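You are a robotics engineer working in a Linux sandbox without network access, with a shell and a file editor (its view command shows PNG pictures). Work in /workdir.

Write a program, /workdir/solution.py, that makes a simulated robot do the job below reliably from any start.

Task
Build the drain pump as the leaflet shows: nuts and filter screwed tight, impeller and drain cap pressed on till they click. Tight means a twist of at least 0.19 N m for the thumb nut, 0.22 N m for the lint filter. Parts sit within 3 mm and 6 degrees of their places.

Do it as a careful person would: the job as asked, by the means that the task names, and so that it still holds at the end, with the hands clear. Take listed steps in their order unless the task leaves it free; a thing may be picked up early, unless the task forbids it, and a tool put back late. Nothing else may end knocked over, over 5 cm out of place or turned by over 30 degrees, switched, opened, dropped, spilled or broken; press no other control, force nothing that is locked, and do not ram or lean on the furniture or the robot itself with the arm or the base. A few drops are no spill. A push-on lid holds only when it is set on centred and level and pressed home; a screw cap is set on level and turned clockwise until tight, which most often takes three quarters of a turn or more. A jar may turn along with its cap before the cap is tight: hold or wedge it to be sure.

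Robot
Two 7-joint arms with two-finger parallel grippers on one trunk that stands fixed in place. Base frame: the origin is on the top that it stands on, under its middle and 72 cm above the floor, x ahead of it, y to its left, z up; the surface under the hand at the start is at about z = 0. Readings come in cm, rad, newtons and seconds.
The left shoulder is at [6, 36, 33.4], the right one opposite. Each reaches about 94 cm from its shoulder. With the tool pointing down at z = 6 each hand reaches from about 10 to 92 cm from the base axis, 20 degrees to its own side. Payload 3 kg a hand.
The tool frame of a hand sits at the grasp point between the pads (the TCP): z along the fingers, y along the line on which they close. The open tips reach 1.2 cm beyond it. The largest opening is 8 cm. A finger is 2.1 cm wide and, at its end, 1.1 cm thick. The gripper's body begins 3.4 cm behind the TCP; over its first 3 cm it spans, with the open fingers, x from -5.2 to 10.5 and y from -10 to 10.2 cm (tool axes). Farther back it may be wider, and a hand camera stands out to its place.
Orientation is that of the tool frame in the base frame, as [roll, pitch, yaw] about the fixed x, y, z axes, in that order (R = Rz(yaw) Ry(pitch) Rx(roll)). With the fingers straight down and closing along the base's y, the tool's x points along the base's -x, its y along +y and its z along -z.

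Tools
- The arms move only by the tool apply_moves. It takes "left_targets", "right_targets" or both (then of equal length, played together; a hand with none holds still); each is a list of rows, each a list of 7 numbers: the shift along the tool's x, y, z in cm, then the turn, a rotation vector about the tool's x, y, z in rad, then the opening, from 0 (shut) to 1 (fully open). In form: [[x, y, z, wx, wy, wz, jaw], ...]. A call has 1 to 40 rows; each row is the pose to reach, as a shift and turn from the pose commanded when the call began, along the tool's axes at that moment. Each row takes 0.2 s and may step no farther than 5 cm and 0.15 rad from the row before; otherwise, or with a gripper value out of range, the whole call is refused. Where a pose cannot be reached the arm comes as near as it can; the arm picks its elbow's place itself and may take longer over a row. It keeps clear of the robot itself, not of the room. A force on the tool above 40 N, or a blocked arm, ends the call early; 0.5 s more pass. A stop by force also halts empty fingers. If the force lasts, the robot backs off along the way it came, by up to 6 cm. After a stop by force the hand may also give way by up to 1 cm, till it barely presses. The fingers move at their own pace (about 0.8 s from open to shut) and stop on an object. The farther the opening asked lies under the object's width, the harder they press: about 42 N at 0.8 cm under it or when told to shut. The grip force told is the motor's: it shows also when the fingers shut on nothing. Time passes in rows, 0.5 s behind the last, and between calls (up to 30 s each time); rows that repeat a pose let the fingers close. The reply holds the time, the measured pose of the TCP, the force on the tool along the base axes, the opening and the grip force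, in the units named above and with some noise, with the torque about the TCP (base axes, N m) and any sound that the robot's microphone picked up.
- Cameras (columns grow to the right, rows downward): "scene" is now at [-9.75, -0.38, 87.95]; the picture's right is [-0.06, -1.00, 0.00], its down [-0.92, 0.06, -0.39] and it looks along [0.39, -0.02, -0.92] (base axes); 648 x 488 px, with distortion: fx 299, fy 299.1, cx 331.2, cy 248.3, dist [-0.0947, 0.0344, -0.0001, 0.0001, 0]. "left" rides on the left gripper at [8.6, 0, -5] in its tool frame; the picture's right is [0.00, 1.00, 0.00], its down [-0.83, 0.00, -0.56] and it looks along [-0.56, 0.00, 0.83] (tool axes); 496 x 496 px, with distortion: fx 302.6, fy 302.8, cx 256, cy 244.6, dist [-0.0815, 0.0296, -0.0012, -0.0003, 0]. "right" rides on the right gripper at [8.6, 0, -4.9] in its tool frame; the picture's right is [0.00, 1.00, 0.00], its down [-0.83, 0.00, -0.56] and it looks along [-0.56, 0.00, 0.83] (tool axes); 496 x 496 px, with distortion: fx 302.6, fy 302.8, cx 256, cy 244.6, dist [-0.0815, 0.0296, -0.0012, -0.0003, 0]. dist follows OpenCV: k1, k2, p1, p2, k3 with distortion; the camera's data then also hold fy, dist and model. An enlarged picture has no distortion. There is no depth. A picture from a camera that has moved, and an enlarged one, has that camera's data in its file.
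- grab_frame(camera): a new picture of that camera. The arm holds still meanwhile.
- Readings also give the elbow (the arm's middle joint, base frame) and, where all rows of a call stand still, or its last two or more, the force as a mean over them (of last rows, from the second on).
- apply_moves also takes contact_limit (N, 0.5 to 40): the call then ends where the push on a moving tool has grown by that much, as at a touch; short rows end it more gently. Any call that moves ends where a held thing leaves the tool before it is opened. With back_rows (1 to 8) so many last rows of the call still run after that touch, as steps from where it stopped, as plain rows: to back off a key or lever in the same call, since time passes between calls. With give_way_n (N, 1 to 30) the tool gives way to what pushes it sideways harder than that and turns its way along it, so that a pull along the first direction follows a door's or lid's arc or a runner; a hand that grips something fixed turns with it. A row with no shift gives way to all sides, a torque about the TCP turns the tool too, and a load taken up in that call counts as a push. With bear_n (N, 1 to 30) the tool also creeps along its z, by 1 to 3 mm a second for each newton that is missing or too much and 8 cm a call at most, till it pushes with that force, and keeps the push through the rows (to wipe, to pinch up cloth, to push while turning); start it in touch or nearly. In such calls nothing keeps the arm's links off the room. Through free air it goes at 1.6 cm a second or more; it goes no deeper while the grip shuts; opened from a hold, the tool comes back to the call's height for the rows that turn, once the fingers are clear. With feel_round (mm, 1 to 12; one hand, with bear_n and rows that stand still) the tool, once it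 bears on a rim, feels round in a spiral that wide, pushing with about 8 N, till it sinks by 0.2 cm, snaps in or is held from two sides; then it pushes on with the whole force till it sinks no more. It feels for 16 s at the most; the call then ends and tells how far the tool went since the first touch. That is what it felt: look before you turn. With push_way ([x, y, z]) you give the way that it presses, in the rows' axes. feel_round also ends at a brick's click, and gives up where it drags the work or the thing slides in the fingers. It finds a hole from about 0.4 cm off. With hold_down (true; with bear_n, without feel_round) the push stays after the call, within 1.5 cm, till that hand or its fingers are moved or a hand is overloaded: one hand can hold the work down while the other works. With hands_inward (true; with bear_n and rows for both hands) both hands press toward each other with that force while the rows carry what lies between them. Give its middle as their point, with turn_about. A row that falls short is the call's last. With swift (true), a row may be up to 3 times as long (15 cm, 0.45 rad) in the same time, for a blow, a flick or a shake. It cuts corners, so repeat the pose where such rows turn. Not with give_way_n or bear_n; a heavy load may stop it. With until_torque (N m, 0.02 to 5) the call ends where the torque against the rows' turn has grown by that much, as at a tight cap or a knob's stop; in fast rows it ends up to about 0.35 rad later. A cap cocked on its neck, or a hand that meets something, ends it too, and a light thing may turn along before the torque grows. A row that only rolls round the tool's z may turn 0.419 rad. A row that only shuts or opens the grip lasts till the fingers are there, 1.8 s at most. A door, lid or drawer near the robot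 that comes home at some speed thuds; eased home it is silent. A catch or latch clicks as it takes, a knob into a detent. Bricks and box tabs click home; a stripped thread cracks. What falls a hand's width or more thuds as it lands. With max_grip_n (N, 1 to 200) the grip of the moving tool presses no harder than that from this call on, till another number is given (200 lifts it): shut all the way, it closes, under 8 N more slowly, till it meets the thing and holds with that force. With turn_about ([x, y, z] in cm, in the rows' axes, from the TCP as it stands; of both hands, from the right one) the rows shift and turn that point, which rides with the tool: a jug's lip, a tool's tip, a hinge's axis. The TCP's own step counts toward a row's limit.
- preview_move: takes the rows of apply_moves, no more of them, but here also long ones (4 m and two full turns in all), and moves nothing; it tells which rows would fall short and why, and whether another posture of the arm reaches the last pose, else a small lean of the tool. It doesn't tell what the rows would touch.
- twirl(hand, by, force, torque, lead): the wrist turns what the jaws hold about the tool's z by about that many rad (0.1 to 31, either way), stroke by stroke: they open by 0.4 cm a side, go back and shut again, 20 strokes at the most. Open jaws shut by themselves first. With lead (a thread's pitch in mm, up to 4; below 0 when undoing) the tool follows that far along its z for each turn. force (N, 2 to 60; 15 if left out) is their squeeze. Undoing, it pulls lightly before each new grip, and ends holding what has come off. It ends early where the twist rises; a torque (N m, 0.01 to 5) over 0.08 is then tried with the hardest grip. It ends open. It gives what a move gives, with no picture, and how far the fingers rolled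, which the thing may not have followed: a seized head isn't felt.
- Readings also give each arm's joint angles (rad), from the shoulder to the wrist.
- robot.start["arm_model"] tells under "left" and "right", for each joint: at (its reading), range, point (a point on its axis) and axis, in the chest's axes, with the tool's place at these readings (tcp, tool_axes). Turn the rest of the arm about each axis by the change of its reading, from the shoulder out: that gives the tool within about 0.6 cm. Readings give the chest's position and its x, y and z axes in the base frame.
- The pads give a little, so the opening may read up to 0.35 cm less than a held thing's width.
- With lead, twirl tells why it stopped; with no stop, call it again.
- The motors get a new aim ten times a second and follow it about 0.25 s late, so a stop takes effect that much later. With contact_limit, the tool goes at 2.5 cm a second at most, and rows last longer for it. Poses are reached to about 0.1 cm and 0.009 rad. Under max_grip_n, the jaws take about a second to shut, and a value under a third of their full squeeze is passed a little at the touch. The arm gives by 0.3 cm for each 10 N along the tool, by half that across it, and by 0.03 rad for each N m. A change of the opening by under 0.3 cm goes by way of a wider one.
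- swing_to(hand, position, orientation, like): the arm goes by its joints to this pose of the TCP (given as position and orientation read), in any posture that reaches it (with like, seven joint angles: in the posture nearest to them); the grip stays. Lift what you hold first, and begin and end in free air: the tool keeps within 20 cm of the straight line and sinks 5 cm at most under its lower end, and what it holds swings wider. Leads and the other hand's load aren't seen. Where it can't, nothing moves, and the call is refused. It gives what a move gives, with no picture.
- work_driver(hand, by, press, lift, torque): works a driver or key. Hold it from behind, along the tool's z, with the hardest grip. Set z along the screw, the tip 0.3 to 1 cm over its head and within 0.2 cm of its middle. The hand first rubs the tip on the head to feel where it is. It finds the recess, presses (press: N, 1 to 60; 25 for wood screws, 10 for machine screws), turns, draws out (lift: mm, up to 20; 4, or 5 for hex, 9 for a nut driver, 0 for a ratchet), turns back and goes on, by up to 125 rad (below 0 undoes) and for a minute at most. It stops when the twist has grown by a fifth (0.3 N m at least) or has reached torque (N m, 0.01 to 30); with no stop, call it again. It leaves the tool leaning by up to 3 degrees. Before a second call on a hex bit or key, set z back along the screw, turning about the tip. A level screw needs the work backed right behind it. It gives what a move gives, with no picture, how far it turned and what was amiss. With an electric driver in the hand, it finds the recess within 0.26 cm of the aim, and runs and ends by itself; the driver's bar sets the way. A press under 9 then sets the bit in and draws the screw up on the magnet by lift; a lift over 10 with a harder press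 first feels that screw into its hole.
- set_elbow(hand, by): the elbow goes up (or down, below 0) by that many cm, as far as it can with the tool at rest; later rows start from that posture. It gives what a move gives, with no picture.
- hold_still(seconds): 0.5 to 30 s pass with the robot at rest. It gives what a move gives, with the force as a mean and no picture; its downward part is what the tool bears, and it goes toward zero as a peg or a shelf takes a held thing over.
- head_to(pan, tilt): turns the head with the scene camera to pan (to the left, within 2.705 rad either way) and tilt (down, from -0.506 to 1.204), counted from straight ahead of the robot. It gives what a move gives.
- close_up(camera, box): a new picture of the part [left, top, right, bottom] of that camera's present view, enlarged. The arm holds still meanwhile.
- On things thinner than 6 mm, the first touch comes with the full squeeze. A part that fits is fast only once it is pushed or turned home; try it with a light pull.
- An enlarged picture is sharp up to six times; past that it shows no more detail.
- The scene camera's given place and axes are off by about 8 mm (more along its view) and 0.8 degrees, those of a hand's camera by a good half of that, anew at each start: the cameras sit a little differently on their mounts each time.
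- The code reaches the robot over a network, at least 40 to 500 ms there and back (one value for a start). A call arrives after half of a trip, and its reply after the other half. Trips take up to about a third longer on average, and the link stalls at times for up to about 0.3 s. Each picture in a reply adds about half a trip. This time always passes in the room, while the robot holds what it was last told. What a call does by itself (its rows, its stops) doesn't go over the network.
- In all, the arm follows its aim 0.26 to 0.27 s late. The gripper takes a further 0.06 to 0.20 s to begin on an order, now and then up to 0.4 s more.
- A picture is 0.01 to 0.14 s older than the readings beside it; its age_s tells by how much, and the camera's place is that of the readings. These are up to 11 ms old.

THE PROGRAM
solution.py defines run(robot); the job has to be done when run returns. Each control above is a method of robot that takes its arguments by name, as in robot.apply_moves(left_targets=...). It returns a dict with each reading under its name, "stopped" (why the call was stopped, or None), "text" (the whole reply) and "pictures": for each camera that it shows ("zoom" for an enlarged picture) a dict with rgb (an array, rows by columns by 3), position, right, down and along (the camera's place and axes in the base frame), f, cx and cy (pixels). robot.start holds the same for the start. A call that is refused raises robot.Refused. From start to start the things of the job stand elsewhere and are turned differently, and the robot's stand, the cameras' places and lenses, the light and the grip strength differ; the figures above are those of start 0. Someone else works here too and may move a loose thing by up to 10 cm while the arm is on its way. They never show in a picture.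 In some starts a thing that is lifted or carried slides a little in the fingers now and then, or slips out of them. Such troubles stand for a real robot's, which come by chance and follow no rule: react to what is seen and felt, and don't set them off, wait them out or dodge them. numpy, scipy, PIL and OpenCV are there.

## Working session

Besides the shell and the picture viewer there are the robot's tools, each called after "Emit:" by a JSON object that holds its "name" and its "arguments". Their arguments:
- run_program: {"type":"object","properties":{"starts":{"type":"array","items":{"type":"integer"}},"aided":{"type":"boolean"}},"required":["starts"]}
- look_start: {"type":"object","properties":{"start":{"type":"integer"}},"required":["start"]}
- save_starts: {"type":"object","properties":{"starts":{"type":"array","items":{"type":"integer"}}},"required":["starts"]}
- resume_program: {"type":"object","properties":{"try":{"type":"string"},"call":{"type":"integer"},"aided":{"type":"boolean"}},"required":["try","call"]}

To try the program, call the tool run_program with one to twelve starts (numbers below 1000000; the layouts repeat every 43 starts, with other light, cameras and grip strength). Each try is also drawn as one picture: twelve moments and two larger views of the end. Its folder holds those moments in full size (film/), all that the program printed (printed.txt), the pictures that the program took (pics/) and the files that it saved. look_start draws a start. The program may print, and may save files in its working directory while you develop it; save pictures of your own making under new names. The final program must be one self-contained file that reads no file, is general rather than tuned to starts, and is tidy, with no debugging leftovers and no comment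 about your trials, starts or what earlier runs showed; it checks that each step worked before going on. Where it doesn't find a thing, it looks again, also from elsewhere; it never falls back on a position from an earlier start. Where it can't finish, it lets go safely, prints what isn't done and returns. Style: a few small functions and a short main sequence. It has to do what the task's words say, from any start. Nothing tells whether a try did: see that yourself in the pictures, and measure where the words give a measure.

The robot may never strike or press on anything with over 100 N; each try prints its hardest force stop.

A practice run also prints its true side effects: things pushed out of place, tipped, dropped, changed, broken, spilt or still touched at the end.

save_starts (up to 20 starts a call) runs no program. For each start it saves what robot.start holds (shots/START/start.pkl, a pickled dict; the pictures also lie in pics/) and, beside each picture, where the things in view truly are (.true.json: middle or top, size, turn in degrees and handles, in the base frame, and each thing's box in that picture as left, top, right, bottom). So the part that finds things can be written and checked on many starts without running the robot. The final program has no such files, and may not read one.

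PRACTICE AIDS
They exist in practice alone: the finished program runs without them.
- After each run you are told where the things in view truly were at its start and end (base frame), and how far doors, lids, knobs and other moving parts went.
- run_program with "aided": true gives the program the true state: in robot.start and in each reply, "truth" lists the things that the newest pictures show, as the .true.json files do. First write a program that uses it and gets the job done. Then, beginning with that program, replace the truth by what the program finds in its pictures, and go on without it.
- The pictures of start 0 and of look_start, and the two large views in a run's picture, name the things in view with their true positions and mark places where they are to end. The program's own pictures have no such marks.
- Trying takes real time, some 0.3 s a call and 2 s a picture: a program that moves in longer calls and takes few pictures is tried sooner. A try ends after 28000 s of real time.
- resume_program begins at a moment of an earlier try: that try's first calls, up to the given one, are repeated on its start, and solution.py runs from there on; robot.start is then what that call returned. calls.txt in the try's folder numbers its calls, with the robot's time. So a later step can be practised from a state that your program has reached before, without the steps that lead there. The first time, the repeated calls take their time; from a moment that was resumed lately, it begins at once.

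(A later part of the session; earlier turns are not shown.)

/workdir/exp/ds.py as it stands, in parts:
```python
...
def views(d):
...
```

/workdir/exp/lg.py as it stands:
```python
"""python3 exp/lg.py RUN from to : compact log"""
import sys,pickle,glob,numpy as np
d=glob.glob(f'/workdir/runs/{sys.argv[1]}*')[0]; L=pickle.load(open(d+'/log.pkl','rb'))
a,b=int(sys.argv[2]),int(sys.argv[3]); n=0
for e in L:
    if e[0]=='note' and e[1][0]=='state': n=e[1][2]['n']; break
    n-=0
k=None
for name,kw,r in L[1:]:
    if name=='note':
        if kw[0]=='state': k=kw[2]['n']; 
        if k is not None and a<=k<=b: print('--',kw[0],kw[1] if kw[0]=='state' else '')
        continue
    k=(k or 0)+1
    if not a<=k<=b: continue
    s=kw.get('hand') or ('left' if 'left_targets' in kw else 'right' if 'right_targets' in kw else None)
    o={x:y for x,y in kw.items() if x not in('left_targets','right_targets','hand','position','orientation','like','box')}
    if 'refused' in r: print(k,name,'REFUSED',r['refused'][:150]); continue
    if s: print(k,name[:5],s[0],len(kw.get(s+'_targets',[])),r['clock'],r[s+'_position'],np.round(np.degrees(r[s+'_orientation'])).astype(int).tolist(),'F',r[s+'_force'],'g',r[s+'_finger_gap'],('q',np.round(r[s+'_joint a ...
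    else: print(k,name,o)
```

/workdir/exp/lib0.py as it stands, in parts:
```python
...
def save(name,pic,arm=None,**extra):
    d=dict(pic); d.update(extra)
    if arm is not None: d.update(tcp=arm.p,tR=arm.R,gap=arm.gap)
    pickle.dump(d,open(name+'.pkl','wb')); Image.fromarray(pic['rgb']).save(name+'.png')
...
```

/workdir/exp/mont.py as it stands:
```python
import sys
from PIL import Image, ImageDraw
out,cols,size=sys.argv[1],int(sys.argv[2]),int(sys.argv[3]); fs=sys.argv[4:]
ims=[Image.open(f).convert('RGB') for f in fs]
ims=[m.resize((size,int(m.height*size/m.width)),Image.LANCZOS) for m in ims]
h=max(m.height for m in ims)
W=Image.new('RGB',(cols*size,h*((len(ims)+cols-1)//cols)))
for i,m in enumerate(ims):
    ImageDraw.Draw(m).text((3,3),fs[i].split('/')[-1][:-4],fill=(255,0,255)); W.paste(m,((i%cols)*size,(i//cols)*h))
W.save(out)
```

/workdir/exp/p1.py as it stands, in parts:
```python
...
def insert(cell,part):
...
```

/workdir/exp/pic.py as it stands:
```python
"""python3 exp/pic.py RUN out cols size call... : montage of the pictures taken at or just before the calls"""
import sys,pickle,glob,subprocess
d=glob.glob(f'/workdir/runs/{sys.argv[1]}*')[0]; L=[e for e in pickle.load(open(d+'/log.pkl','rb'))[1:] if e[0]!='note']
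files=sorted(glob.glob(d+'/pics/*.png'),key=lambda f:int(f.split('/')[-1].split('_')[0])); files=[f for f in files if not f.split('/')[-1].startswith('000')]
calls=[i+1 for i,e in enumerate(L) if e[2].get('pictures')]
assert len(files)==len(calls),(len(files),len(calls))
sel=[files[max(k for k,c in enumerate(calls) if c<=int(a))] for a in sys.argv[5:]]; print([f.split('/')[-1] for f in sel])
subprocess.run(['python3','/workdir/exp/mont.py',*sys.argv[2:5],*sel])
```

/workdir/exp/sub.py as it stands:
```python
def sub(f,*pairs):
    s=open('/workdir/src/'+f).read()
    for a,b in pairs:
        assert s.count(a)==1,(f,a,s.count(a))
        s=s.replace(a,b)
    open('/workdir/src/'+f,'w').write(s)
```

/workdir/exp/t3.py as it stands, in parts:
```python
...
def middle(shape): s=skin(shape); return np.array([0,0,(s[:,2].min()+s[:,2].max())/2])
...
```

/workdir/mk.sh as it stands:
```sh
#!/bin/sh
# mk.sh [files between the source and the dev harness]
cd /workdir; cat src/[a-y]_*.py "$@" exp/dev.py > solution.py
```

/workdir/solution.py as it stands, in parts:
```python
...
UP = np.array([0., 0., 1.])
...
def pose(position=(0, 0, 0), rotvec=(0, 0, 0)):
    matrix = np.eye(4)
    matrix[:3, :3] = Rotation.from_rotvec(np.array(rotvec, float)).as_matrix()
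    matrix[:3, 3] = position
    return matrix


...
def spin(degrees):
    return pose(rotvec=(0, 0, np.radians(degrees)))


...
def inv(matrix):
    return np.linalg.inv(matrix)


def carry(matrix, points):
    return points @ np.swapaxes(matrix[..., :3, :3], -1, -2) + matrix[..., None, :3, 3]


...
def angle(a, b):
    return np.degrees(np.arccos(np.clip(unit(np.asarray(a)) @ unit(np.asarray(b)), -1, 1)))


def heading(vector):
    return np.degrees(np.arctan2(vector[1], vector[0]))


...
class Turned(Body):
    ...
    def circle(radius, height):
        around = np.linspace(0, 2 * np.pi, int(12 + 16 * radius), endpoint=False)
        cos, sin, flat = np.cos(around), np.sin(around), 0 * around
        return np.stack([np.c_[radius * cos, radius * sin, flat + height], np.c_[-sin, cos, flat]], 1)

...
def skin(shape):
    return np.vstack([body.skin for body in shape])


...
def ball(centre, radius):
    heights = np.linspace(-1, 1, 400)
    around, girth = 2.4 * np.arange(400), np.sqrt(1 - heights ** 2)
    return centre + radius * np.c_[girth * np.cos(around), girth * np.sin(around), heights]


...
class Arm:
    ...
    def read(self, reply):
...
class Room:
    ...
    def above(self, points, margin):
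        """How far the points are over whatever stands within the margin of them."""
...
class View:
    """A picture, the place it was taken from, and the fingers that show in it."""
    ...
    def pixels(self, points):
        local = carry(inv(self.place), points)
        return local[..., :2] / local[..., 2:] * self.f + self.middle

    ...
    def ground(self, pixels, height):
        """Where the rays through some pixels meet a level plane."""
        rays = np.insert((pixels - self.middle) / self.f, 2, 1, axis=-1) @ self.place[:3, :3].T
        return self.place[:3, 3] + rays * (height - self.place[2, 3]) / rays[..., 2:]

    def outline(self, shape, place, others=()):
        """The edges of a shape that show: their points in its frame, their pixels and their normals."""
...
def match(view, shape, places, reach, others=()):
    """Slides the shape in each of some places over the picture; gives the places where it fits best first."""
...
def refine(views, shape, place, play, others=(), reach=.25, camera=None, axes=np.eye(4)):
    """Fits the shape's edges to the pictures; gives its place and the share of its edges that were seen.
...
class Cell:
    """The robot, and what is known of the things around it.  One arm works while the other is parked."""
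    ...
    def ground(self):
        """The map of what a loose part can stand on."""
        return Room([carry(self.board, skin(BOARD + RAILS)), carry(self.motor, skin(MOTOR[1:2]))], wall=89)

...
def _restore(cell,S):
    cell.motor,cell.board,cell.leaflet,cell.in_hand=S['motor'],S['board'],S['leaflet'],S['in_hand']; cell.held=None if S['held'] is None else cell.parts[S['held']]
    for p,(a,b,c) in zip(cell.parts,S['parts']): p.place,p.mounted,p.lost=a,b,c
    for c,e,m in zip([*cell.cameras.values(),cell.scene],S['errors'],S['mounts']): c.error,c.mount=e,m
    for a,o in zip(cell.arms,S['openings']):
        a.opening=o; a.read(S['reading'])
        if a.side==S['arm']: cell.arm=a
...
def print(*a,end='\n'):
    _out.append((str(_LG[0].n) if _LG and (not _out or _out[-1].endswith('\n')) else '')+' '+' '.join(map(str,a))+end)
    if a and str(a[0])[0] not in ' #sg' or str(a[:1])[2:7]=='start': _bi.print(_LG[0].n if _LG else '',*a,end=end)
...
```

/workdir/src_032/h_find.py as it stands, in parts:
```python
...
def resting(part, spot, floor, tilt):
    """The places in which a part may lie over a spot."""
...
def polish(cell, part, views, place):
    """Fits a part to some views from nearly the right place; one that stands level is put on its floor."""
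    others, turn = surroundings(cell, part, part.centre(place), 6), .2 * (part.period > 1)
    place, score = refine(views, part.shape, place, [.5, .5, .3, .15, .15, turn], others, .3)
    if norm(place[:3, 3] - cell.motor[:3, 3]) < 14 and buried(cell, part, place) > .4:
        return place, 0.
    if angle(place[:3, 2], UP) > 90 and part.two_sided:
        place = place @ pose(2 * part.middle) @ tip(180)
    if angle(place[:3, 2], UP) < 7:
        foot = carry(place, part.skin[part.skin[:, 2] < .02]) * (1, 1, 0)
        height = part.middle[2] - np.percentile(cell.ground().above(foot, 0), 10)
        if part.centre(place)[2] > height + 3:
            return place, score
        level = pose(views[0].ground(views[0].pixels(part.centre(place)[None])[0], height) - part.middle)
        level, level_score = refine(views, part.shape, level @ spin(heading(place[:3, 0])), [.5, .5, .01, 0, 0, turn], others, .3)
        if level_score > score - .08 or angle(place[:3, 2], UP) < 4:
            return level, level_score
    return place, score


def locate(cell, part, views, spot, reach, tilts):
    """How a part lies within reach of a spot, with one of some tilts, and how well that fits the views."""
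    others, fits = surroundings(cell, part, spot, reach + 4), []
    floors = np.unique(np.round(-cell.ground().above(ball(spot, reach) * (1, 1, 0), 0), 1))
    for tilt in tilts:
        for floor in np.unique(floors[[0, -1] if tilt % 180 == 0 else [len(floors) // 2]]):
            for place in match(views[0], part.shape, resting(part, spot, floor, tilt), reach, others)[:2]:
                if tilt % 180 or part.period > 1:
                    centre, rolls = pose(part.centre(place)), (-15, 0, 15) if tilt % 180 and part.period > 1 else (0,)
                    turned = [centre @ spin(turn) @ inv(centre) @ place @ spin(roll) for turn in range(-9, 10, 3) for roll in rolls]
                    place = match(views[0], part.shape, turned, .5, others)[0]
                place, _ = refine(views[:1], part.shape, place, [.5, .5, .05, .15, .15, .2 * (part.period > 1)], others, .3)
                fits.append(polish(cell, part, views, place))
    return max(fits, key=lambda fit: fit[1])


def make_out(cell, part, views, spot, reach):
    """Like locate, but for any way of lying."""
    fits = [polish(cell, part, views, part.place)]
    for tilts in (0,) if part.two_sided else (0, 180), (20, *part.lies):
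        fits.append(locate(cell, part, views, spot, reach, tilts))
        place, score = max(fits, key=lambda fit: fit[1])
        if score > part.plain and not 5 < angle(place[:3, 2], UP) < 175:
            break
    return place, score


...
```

```bash
cd /workdir && cat runs/032_start90/out.txt | cut -c1-150 | awk '($1>=440)' | grep -v "held"; grep -h "sits" runs/032_start90/out.txt | cut -c1-100 | head -9;  cat runs/032_start95/out.txt | cut -c1-150 | awk '($1>=112 && $1<=160)'
```

```text
440    near 0.81 0.88 [40.88 21.99  2.07] 0 right final 10
443    gap 5.59 5.8 False
449    motor 0.56 [ 0.01 -0.02 -0.  ] -2.68  guide 0.59 [-0.01  0.02  6.6 ] 
452    motor 0.53 [ 0.01  0.   -0.  ] -2.77  guide 0.61 [-0.01  0.01  6.6 ] 
459    down 0.13 [ 0.03 -0.06 14.23] t0.4
459 # 459 green seal in t 1292.0
463    motor 0.59 [ 0.01 -0.03 -0.  ] -2.61  sits 0.79 [ 0.04 -0.02 14.13] t0.9
463    RESULT green seal True 0.03
463 # 463 filter t 1295.0
467    far 0.63 [ 27.16 -38.58   3.59] 0
470    near 0.60 0.57 [ 27.15 -38.59   3.59] 0 right cross 165
472 Trying again: the fingers have met something at the filter
479    refind 0.66 [30.08 -3.16  1.03] -2.69
483    far 0.62 [ 27.07 -38.6    3.59] 0
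487    near 0.59 0.67 [ 27.09 -38.61   3.59] 0 right cross -150
491    gap 5.64 5.8 False
496    set up [ 36.04 -21.92   4.69] 0 -0.04
510    far 0.65 [ 36.16 -21.83   4.61] 0
514    near 0.56 0.69 [ 36.19 -21.87   4.62] 0 left final 146
517    gap 1.23 1.25 False
523    motor 0.46 [0.12 0.05 0.01] -2.96  guide 0.56 [-0.    0.01  6.6 ] 
526    motor 0.46 [0.12 0.05 0.01] -2.96  guide 0.56 [-0.    0.01  6.61] 
533    down 0.97 [ 0.1   0.12 11.81] t0.2
533 # 533 filter in t 1441.2
535    roll 19.40 q7 -2.55 [-4.8, 4.0, 5.1] [-0.33, -0.31, 0.06] None 
536    roll 19.32 q7 -3.35 [-6.1, 5.5, 2.9] [-0.35, -0.05, 0.03] None 
539    gap 1.21
540    roll 19.06 q7 -3.21 [-5.0, 4.7, 4.0] [-0.29, -0.22, 0.03] None 
543    gap 1.23
544    roll 18.71 q7 -3.07 [-5.3, 4.5, 5.7] [-0.49, -0.21, -0.01] None 
548    gap 4.61
549    roll 18.49 q7 -1.51 [-3.5, -5.7, 1.2] [0.16, 0.3, 0.0] None the torque grew by the amount asked
550    nudge 18.49 q7 -1.55 [-2.0, -4.9, -0.4] [0.28, 0.29, 0.05] None 
551    nudge 18.48 q7 -1.58 [-5.6, -4.9, -0.1] [0.41, 0.31, 0.29] None 
552    nudge 18.48 q7 -1.62 [-5.8, -3.9, 0.7] [0.56, 0.29, 0.37] None 
556    motor 0.18 [-0.03 -0.01  0.  ] -2.91     refind 0.70 [29.03 -2.27  1.03] 1.68
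559 sits 0.68 [-0.04 -0.03 11.  ] t0.4
559    RESULT filter True 0.17
559 # 559 drain cap t 1496.5
562    far 0.62 [ 27.45 -19.73   2.02] 0
565    far 0.62 [ 27.45 -19.72   2.02] 0
569    near 0.51 0.47 [ 27.47 -19.74   2.02] 0 left final 160
574    gap 1.67 1.8 False
580    motor 0.40 [-0.04 -0.02  0.01] 1.76  guide 0.75 [-0.01  0.    6.6 ] 
583    motor 0.35 [-0.03 -0.02  0.  ] 1.77  guide 0.75 [-0.02  0.    6.6 ] 
590    down 1.15 [-3.39 -3.32 11.1 ] t0.1
591 # 591 drain cap in t 1572.7
592    press 6 12.85 [0.3, 1.9, 6.2] None 
593    press 12 12.76 [-0.3, 4.8, 12.6] snap 
598    motor 0.35 [ 0.01 -0.01  0.  ] 1.78     refind 0.69 [29.   -2.26  1.03] 1.71
602 sits 0.79 [-3.28 -3.33 10.31] t1.1
607    motor 0.44 [ 0.06 -0.06  0.01] 1.82  sits 0.62 [-3.38 -3.3   9.97] t0.6
607    RESULT drain cap True 0.02
613 calls 613 clock 1615.0 real 2677 cpu 250
93    motor 0.62 [ 0.04 -0.01  0.  ] 0.03  sits 0.66 [-0.07 -0.26  2.6 ] t0.5
99    motor 0.56 [-0.02  0.01 -0.  ] 0.17  sits 0.60 [-0.01 -0.    2.24] t0.2
154    motor 0.62 [0.11 0.05 0.  ] -0.50  sits 0.77 [ 0.03 -0.02  5.64] t0.6
198    motor 0.64 [-0.11 -0.07 -0.  ] -0.01  sits 0.77 [-0.03  0.03  7.21] t0.3
248    motor 0.68 [ 0.  0. -0.] 0.05  sits 0.71 [-0.01 -0.03  8.4 ] t0.5
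253    motor 0.63 [-0.01  0.02 -0.01] -0.04  sits 0.72 [-0.    0.05  8.28] t0.1
266    motor 0.71 [ 0.   -0.01  0.  ] 0.04  sits 0.80 [-0.    0.03  8.17] t0.3
299    motor 0.60 [0.03 0.   0.  ] -0.03  sits 0.79 [-0.04  0.01  6.23] t0.4
342    motor 0.63 [0.11 0.1  0.  ] -0.47  sits 0.66 [-0.02  0.07  6.67] t0.2
112    motor 0.61 [0.13 0.12 0.  ] -0.23  guide 0.62 [0.05 0.03 2.2 ] 
114    held 0.89 [ 0.06  0.   -0.07] [ 0.05 -0.   -0.  ]
115    motor 0.58 [0.13 0.12 0.01] -0.31  guide 0.65 [0.05 0.03 2.2 ] 
117    down 2.30 [0.19 0.18 7.91] t0.2
117 # 117 bearing in t 222.7
121    motor 0.65 [0.08 0.1  0.  ] -0.49  sits 0.81 [-0.02 -0.01  5.64] t0.8
121    RESULT bearing True 0.04
121 # 121 shaft seal t 225.6
125    far 0.90 [15.92 11.5   0.46] 0
128    near 0.46 0.00 [15.92 11.5   0.46] 0 left final 20
128 Trying again: the shaft seal is not where it was just seen
134    refind 0.76 [30.58 -7.92  1.04] -0.39
137    far 0.45 [20.38 11.16  1.11] 84
140    far 0.22 [19.42 10.81  1.07] 84
146    candidate 0.64 [15.4  18.88  0.46] 0
153    far 0.82 [15.57 18.7   0.46] 0
156    near 0.74 0.89 [15.54 18.73  0.46] 0 right final -20
159    gap 2.08 2.2 False
160 # 160 shaft seal held t 300.0
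```

```bash
cd /workdir && python3 exp/lg.py 032_start90 468 474 q | cut -c1-230; python3 exp/lg.py 032_start89 415 421 q | cut -c1-230;  python3 exp/lg.py 032_start89 433 437 q | cut -c1-230; python3 exp/lg.py 032_start89 473 502 q | grep -v close_| cut -c1-230; python3 exp/pic.py 032_start89 /tmp/m.png 4 400 414 418 435 475
```

```text
468 apply r 4 1314.0 [27.32, -38.68, 10.44] [-180, -48, 165] F [0.4, 0.2, -0.2] g 6.97 ('q', [-0.16, 0.07, -0.01, 2.73, 0.07, 1.18, 0.03])  
469 apply r 2 1315.2 [27.33, -38.56, 10.17] [-180, -48, 165] F [0.4, 0.3, 0.5] g 6.97 ('q', [-0.16, 0.08, -0.01, 2.73, 0.07, 1.17, 0.03])  
470 close_up {'camera': 'right'}
471 apply r 2 1318.8 [27.2, -38.67, 5.18] [-180, -48, 165] F [-0.3, -0.6, -0.9] g 6.97 ('q', [-0.16, 0.26, -0.01, 2.71, 0.08, 1.02, 0.02]) {'contact_limit': 8} 
472 apply r 5 1320.3 [27.16, -38.65, 4.58] [-180, -48, 165] F [1.8, 0.1, -0.1] g 6.97 ('q', [-0.16, 0.27, -0.01, 2.71, 0.08, 1.0, 0.02]) {'contact_limit': 5}  as was asked; the commanded pose now lies on the row's line, as far alo
473 apply r 1 1321.5 [27.17, -38.65, 4.58] [-180, -48, 165] F [1.1, 0.0, 0.3] g 7.79 ('q', [-0.16, 0.28, -0.01, 2.71, 0.08, 1.0, 0.02])  
474 apply r 4 1323.0 [27.05, -38.67, 9.53] [180, -47, 165] F [1.5, -0.2, 0.1] g 7.79 ('q', [-0.16, 0.09, -0.01, 2.75, 0.07, 1.13, 0.03])  
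415 apply r 1 1023.8 [30.88, -43.54, 14.2] [179, -40, 105] F [0.0, -0.1, 0.2] g 6.96 ('q', [-0.53, -0.15, -0.04, 2.82, 0.52, 1.08, 0.35])  
416 swing r 0 1025.6 [33.55, -36.53, 8.96] [-180, -48, 75] F [-0.6, 0.5, 0.0] g 6.96 ('q', [-0.41, 0.01, 0.02, 2.92, 1.26, 0.88, 0.28])  
417 apply r 2 1026.7 [33.55, -36.43, 8.99] [180, -48, 75] F [-0.2, 0.6, 0.6] g 6.96 ('q', [-0.41, 0.0, 0.02, 2.93, 1.28, 0.88, 0.26])  
418 close_up {'camera': 'right'}
419 apply r 3 1029.3 [31.5, -35.74, 6.89] [180, -48, 75] F [-0.2, 0.3, 2.4] g 6.96 ('q', [-0.41, 0.07, 0.02, 2.95, 1.35, 0.86, 0.15]) {'contact_limit': 8}  as was asked; the commanded pose now lies on the row's line, as far along 
420 apply r 1 1030.4 [31.5, -35.74, 6.88] [180, -48, 75] F [-1.6, -0.5, 0.4] g 7.75 ('q', [-0.41, 0.07, 0.02, 2.95, 1.35, 0.86, 0.15])  
421 apply r 4 1031.8 [34.39, -36.88, 12.06] [180, -48, 75] F [0.4, 0.2, -1.5] g 7.75 ('q', [-0.42, -0.12, 0.01, 2.94, 1.18, 0.93, 0.4])  
433 swing r 0 1063.7 [33.17, -36.36, 9.03] [-180, -48, 72] F [-0.7, 0.5, 0.0] g 6.95 ('q', [-0.38, -0.01, -0.01, 2.95, 1.31, 0.87, 0.27])  
434 apply r 2 1064.7 [33.04, -36.44, 8.92] [-180, -48, 72] F [0.1, 0.1, 0.2] g 6.95 ('q', [-0.38, -0.01, -0.01, 2.95, 1.31, 0.87, 0.26])  
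435 close_up {'camera': 'right'}
436 apply r 3 1067.1 [31.54, -35.66, 7.11] [-180, -48, 73] F [-0.3, -0.1, 0.8] g 6.95 ('q', [-0.37, 0.05, -0.0, 2.96, 1.4, 0.85, 0.17]) {'contact_limit': 8}  as was asked; the commanded pose now lies on the row's line, as far alon
437 apply r 1 1068.1 [31.54, -35.66, 7.11] [-180, -48, 73] F [-0.1, -0.2, 0.4] g 7.79 ('q', [-0.37, 0.05, -0.0, 2.96, 1.4, 0.85, 0.17])  
473 apply l 4 1154.7 [28.12, -34.46, 8.96] [180, 18, 73] F [0.1, -0.3, 0.4] g 6.94 ('q', [1.14, 0.8, 0.13, 1.61, 0.2, 0.49, -0.82])  
474 apply l 2 1155.7 [28.02, -34.6, 8.69] [-180, 19, 73] F [-0.4, 0.2, -0.8] g 6.94 ('q', [1.13, 0.81, 0.14, 1.61, 0.21, 0.48, -0.83])  
476 apply l 2 1158.7 [27.97, -34.33, 3.65] [-180, 18, 73] F [1.0, 1.0, 0.9] g 6.94 ('q', [1.13, 0.91, 0.15, 1.58, 0.2, 0.42, -0.83]) {'contact_limit': 8} 
477 apply l 5 1160.3 [28.18, -34.29, 2.91] [180, 19, 73] F [0.5, 0.9, -0.2] g 6.94 ('q', [1.13, 0.92, 0.15, 1.57, 0.2, 0.4, -0.84]) {'contact_limit': 5} 
478 apply l 2 1161.4 [28.1, -34.43, 2.89] [-180, 19, 73] F [-0.6, -0.2, 0.0] g 6.94 ('q', [1.12, 0.92, 0.16, 1.57, 0.2, 0.4, -0.84])  
479 apply l 1 1162.9 [28.1, -34.43, 2.88] [-180, 19, 73] F [-0.2, -0.1, -1.3] g 5.61 ('q', [1.12, 0.92, 0.16, 1.57, 0.2, 0.4, -0.84])  
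480 apply l 2 1163.9 [27.96, -34.43, 5.29] [-180, 19, 73] F [-0.7, -0.3, 0.4] g 5.61 ('q', [1.12, 0.87, 0.16, 1.59, 0.19, 0.43, -0.83])  
481 apply l 2 1179.1 [28.2, -34.53, 9.06] [-180, 18, 73] F [0.8, -0.2, 0.3] g 5.61 ('q', [1.14, 0.8, 0.12, 1.61, 0.22, 0.49, -0.83])  
482 swing l 0 1181.3 [35.53, -20.45, 8.97] [-180, 28, 45] F [-0.3, -0.1, -0.3] g 5.61 ('q', [0.72, 0.62, 0.32, 1.92, 0.56, 0.6, -1.84])  
483 apply l 2 1182.3 [35.57, -20.52, 6.99] [180, 28, 45] F [-0.2, 0.2, 1.0] g 5.61 ('q', [0.72, 0.67, 0.32, 1.92, 0.55, 0.56, -1.86])  
484 apply l 8 1184.5 [35.52, -20.35, 4.39] [180, 28, 45] F [0.4, 0.2, 0.1] g 5.61 ('q', [0.72, 0.72, 0.33, 1.9, 0.56, 0.52, -1.88]) {'contact_limit': 3} 
485 apply l 1 1185.7 [35.6, -20.36, 4.4] [-180, 28, 45] F [0.5, -0.9, -0.7] g 6.65 ('q', [0.71, 0.73, 0.33, 1.9, 0.56, 0.53, -1.88])  
486 apply l 3 1187.0 [35.37, -20.42, 8.54] [-180, 28, 45] F [0.1, 0.2, -0.2] g 6.65 ('q', [0.71, 0.63, 0.33, 1.93, 0.54, 0.58, -1.84])  
487 apply l 2 1189.2 [35.4, -20.37, 11.9] [-180, 28, 45] F [-0.5, 0.5, -0.6] g 6.65 ('q', [0.7, 0.56, 0.34, 1.95, 0.53, 0.63, -1.8])  
488 swing l 0 1190.8 [35.98, -19.94, 19.18] [180, 0, 45] F [0.1, 0.6, -0.5] g 6.65 ('q', [1.02, 0.42, 0.07, 1.87, -0.04, 0.85, -1.25])  
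489 apply l 2 1191.8 [35.88, -19.93, 19.1] [180, 0, 45] F [-0.4, 0.2, 0.2] g 6.65 ('q', [1.02, 0.42, 0.07, 1.88, -0.04, 0.84, -1.25])  
491 swing l 0 1199.6 [35.11, -20.69, 10.54] [180, -48, 44] F [-0.5, 0.3, -0.5] g 6.65 ('q', [1.46, 0.83, -0.21, 1.51, -0.59, 1.31, -0.79])  
492 apply l 2 1200.6 [34.87, -20.65, 9.8] [180, -48, 44] F [0.2, -1.1, 0.3] g 7.06 ('q', [1.46, 0.83, -0.21, 1.52, -0.59, 1.3, -0.78])  
494 apply l 2 1203.7 [35.16, -20.61, 4.79] [180, -48, 44] F [-0.7, -0.8, 0.8] g 7.06 ('q', [1.44, 0.94, -0.2, 1.47, -0.59, 1.26, -0.75]) {'contact_limit': 8} 
495 apply l 5 1205.3 [35.05, -20.8, 3.96] [-180, -48, 44] F [0.8, -0.4, -0.2] g 7.06 ('q', [1.44, 0.96, -0.2, 1.44, -0.59, 1.26, -0.75]) {'contact_limit': 5} 
496 apply l 2 1206.3 [35.06, -20.72, 3.96] [-180, -48, 44] F [0.0, -0.2, 0.2] g 7.06 ('q', [1.44, 0.96, -0.2, 1.45, -0.59, 1.26, -0.75])  
497 apply l 1 1208.1 [35.1, -20.74, 3.97] [180, -48, 44] F [0.1, -0.3, -0.5] g 5.64 ('q', [1.44, 0.95, -0.2, 1.46, -0.59, 1.25, -0.74])  
498 apply l 2 1209.1 [35.25, -20.68, 6.55] [180, -48, 44] F [-0.8, 0.0, 0.1] g 5.64 ('q', [1.44, 0.9, -0.2, 1.48, -0.6, 1.27, -0.76])  
499 apply l 2 1212.4 [35.15, -20.72, 11.76] [180, -48, 44] F [-0.1, 0.0, -0.7] g 0.0 ('q', [1.44, 0.8, -0.19, 1.51, -0.61, 1.34, -0.79])  ow 2 (left hand): the held thing left the tool; the commanded pose is now the measured one
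500 apply l 1 1213.4 [35.15, -20.72, 11.77] [180, -48, 44] F [0.0, -0.1, -0.6] g 0.82 ('q', [1.44, 0.8, -0.19, 1.51, -0.61, 1.34, -0.79])  
501 apply l 4 1214.6 [35.17, -20.7, 15.0] [180, -48, 44] F [1.7, 0.2, 0.5] g 0.82 ('q', [1.44, 0.74, -0.19, 1.52, -0.61, 1.37, -0.82])  
502 swing l 0 1216.9 [34.88, -9.68, 26.89] [178, -22, 68] F [-0.1, 0.5, 0.1] g 0.82 ('q', [1.18, 0.17, -0.07, 2.0, -0.31, 1.22, -0.72])  
['463_zoom.png', '467_zoom.png', '485_zoom.png', '526_zoom.png']
```

View /tmp/m.png

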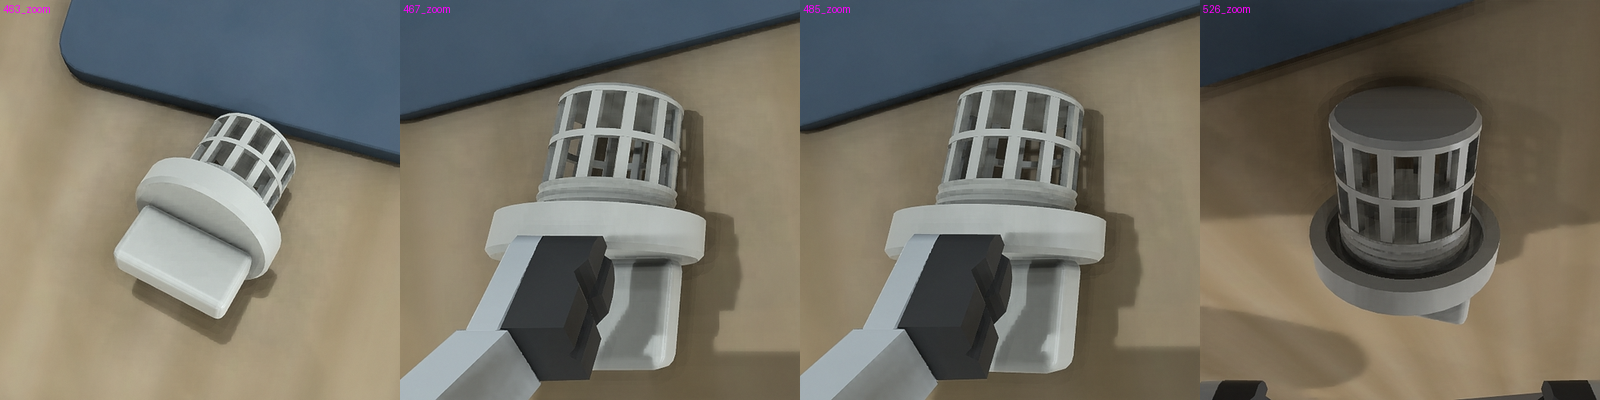

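```bash
cd /workdir && cat > exp/rv.py <<'E'
"""replay helper: cell,view=load(RUN,call) ; view(call) gives the View of the picture taken at that call"""
import sys,pickle,glob,numpy as np,os,time
from PIL import Image
G={}; exec(compile(open('/workdir/solution.py').read(),'solution.py','exec'),G)
g=type('g',(),{})(); g.__dict__=G
np.set_printoptions(precision=2,suppress=True,linewidth=170)
def load(run,call):
    d=glob.glob(f'/workdir/runs/{run}*')[0]; A=pickle.load(open(d+'/log.pkl','rb')); L=[e for e in A[1:] if e[0]!='note']
    files=sorted(glob.glob(d+'/pics/*.png'),key=lambda f:int(f.split('/')[-1].split('_')[0])); files=[f for f in files if not f.split('/')[-1].startswith('000')]
    F=dict(zip([i+1 for i,e in enumerate(L) if e[2].get('pictures')],files))
    S=[a[2] for n,a,r in A if n=='note' and a[0]=='state' and a[2]['n']<=call][-1]
    class R: start=dict(A[0][2]); Refused=Exception
    R.start['pictures']={k:dict(v,rgb=np.zeros((488,648,3) if k=='scene' else (496,496,3),np.uint8)) for k,v in R.start['pictures'].items()}
    cell=g.Cell(R); g._restore(cell,S)
    def at(c):
        r=[e[2] for e in L[:c] if 'clock' in e[2]][-1]
        for a in cell.arms: a.read(r)
    def view(c):
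        c=max(k for k in F if k<=c); at(c); n,kw,r=L[c-1]
        cam=[x for x in [*cell.cameras.values(),cell.scene] if x.name==kw['camera']][0]
        return g.View(dict(r['pictures']['zoom'],rgb=np.array(Image.open(F[c]).convert('RGB'))),cam)
    at(call); view.at=at; view.log=L
    return cell,view
def draw(v,shape,place,others=(),name='/tmp/d.png'):
    im=np.clip(v.rgb,0,255).astype(np.uint8).copy()
    for p in v.outline(shape,place,others)[1]: g.cv2.circle(im,tuple(int(x) for x in p),1,(255,0,255),-1)
    Image.fromarray(im).save(name); return name
E
cat > /tmp/e.py <<'E'
import sys; sys.path.insert(0,'/workdir/exp')
from sub import sub
sub('h_find.py',
('''    """Fits a part to some views from nearly the right place; one that stands level is put on its floor."""''',
 '''    """Fits a part to some views from nearly the right place; one that stands on either end is put on its floor."""'''),
('''    if angle(place[:3, 2], UP) < 7:
        foot = carry(place, part.skin[part.skin[:, 2] < .02]) * (1, 1, 0)
        height''','''    lean = angle(place[:3, 2], UP * np.sign(place[2, 2]))
    if lean < 7:
        foot = carry(place, part.skin[np.sign(place[2, 2]) * (part.skin - part.middle)[:, 2] < .02 - part.middle[2]]) * (1, 1, 0)
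        height'''),
('''        level = pose(views[0].ground(views[0].pixels(part.centre(place)[None])[0], height) - part.middle)
        level, level_score = refine(views, part.shape, level @ spin(heading(place[:3, 0])), [.5, .5, .01, 0, 0, turn], others, .3)
        if level_score > score - .08 or angle(place[:3, 2], UP) < 4:''',
'''        level = pose(views[0].ground(views[0].pixels(part.centre(place)[None])[0], height)) @ spin(heading(place[:3, 0]))
        level = level @ pose(rotvec=(np.pi * (place[2, 2] < 0), 0, 0)) @ pose(-part.middle)
        level, level_score = refine(views, part.shape, level, [.5, .5, .01, 0, 0, turn], others, .3)
        if level_score > score - .08 or lean < 4:'''),
('''    floors = np.unique(np.round(-cell.ground().above(ball(spot, reach) * (1, 1, 0), 0), 1))
    for tilt in tilts:
        for floor in np.unique(floors[[0, -1] if tilt % 180 == 0 else [len(floors) // 2]]):
            for place in match(views[0], part.shape, resting(part, spot, floor, tilt), reach, others)[:2]:
                if tilt % 180 or part.period > 1:
                    centre, rolls = pose(part.centre(place)), (-15, 0, 15) if tilt % 180 and part.period > 1 else (0,)
                    turned = [centre @ spin(turn) @ inv(centre) @ place @ spin(roll) for turn in range(-9, 10, 3) for roll in rolls]
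                    place = match(views[0], part.shape, turned, .5, others)[0]
                place, _ = refine(views[:1], part.shape, place, [.5, .5, .05, .15, .15, .2 * (part.period > 1)], others, .3)
                fits.append(polish(cell, part, views, place))
''','''    floors = np.unique(np.round(-cell.ground().above(ball(spot, reach) * (1, 1, 0), 0)))
    for tilt, floor in product(tilts, floors):
        for place in match(views[0], part.shape, resting(part, spot, floor, tilt), reach, others)[:2]:
            if tilt % 180 or part.period > 1:
                centre, rolls = pose(part.centre(place)), (-15, 0, 15) if tilt % 180 and part.period > 1 else (0,)
                turned = [centre @ spin(turn) @ inv(centre) @ place @ spin(roll) for turn in range(-9, 10, 3) for roll in rolls]
                place = match(views[0], part.shape, turned, .5, others)[0]
            place, _ = refine(views[:1], part.shape, place, [.5, .5, .05, .15, .15, .2 * (part.period > 1)], others, .3)
            fits.append(polish(cell, part, views, place))
'''),
('''    for tilts in (0,) if part.two_sided else (0, 180), (20, *part.lies):
        fits.append(locate(cell, part, views, spot, reach, tilts))
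        place, score = max(fits, key=lambda fit: fit[1])
        if score > part.plain and not 5 < angle(place[:3, 2], UP) < 175:
            break
''','''    for tilts in (0, 180), (20, *part.lies), (45, 115, 135, 160):
        fits.append(locate(cell, part, views, spot, reach, [tilt for tilt in tilts if tilt <= 90 or not part.two_sided]))
        place, score = max(fits, key=lambda fit: fit[1])
        if score > part.plain and (0 not in tilts or not 5 < angle(place[:3, 2], UP) < 175):
            break
'''))
E
python3 /tmp/e.py; ./mk.sh; cat > /tmp/b.py <<'E'
exec(open('/workdir/exp/rv.py').read())
for run,calls,k,spot in (('032_start93',(437,441),6,(44.21,-16.13,1.2)),('032_start98',(89,93),1,(18,32.3,2.3)),('032_start105',(324,328),6,(38,-6,2.7))):
    cell,view=load(run,calls[0]); part=cell.parts[k]; part.place=g.pose(np.array(spot)-part.middle); vs=[]
    for c in calls:
        vs.insert(0,view(c)); t=time.time(); P,s=g.make_out(cell,part,vs,np.array(spot),3); print(run,c,'%.2f'%s,part.centre(P),round(g.angle(P[:3,2],g.UP)),'%.1fs'%(time.time()-t))
        draw(vs[0],part.shape,P,name=f'/tmp/d{c}.png')
E
OMP_NUM_THREADS=1 python3 /tmp/b.py; python3 exp/mont.py /tmp/m.png 4 380 /tmp/d437.png /tmp/d441.png /tmp/d89.png /tmp/d93.png
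```

```text
032_start93 437 0.72 [ 44.18 -16.13   1.91] 132 3.9s
032_start93 441 0.68 [ 44.27 -16.12   1.73] 133 4.4s
032_start98 89 0.80 [18.41 32.4   1.32] 90 4.9s
032_start98 93 0.84 [18.4  32.41  1.3 ] 90 5.7s
032_start105 324 0.66 [37.54 -6.55  2.17] 180 7.4s
032_start105 328 0.66 [37.55 -6.57  2.17] 180 9.6s
```

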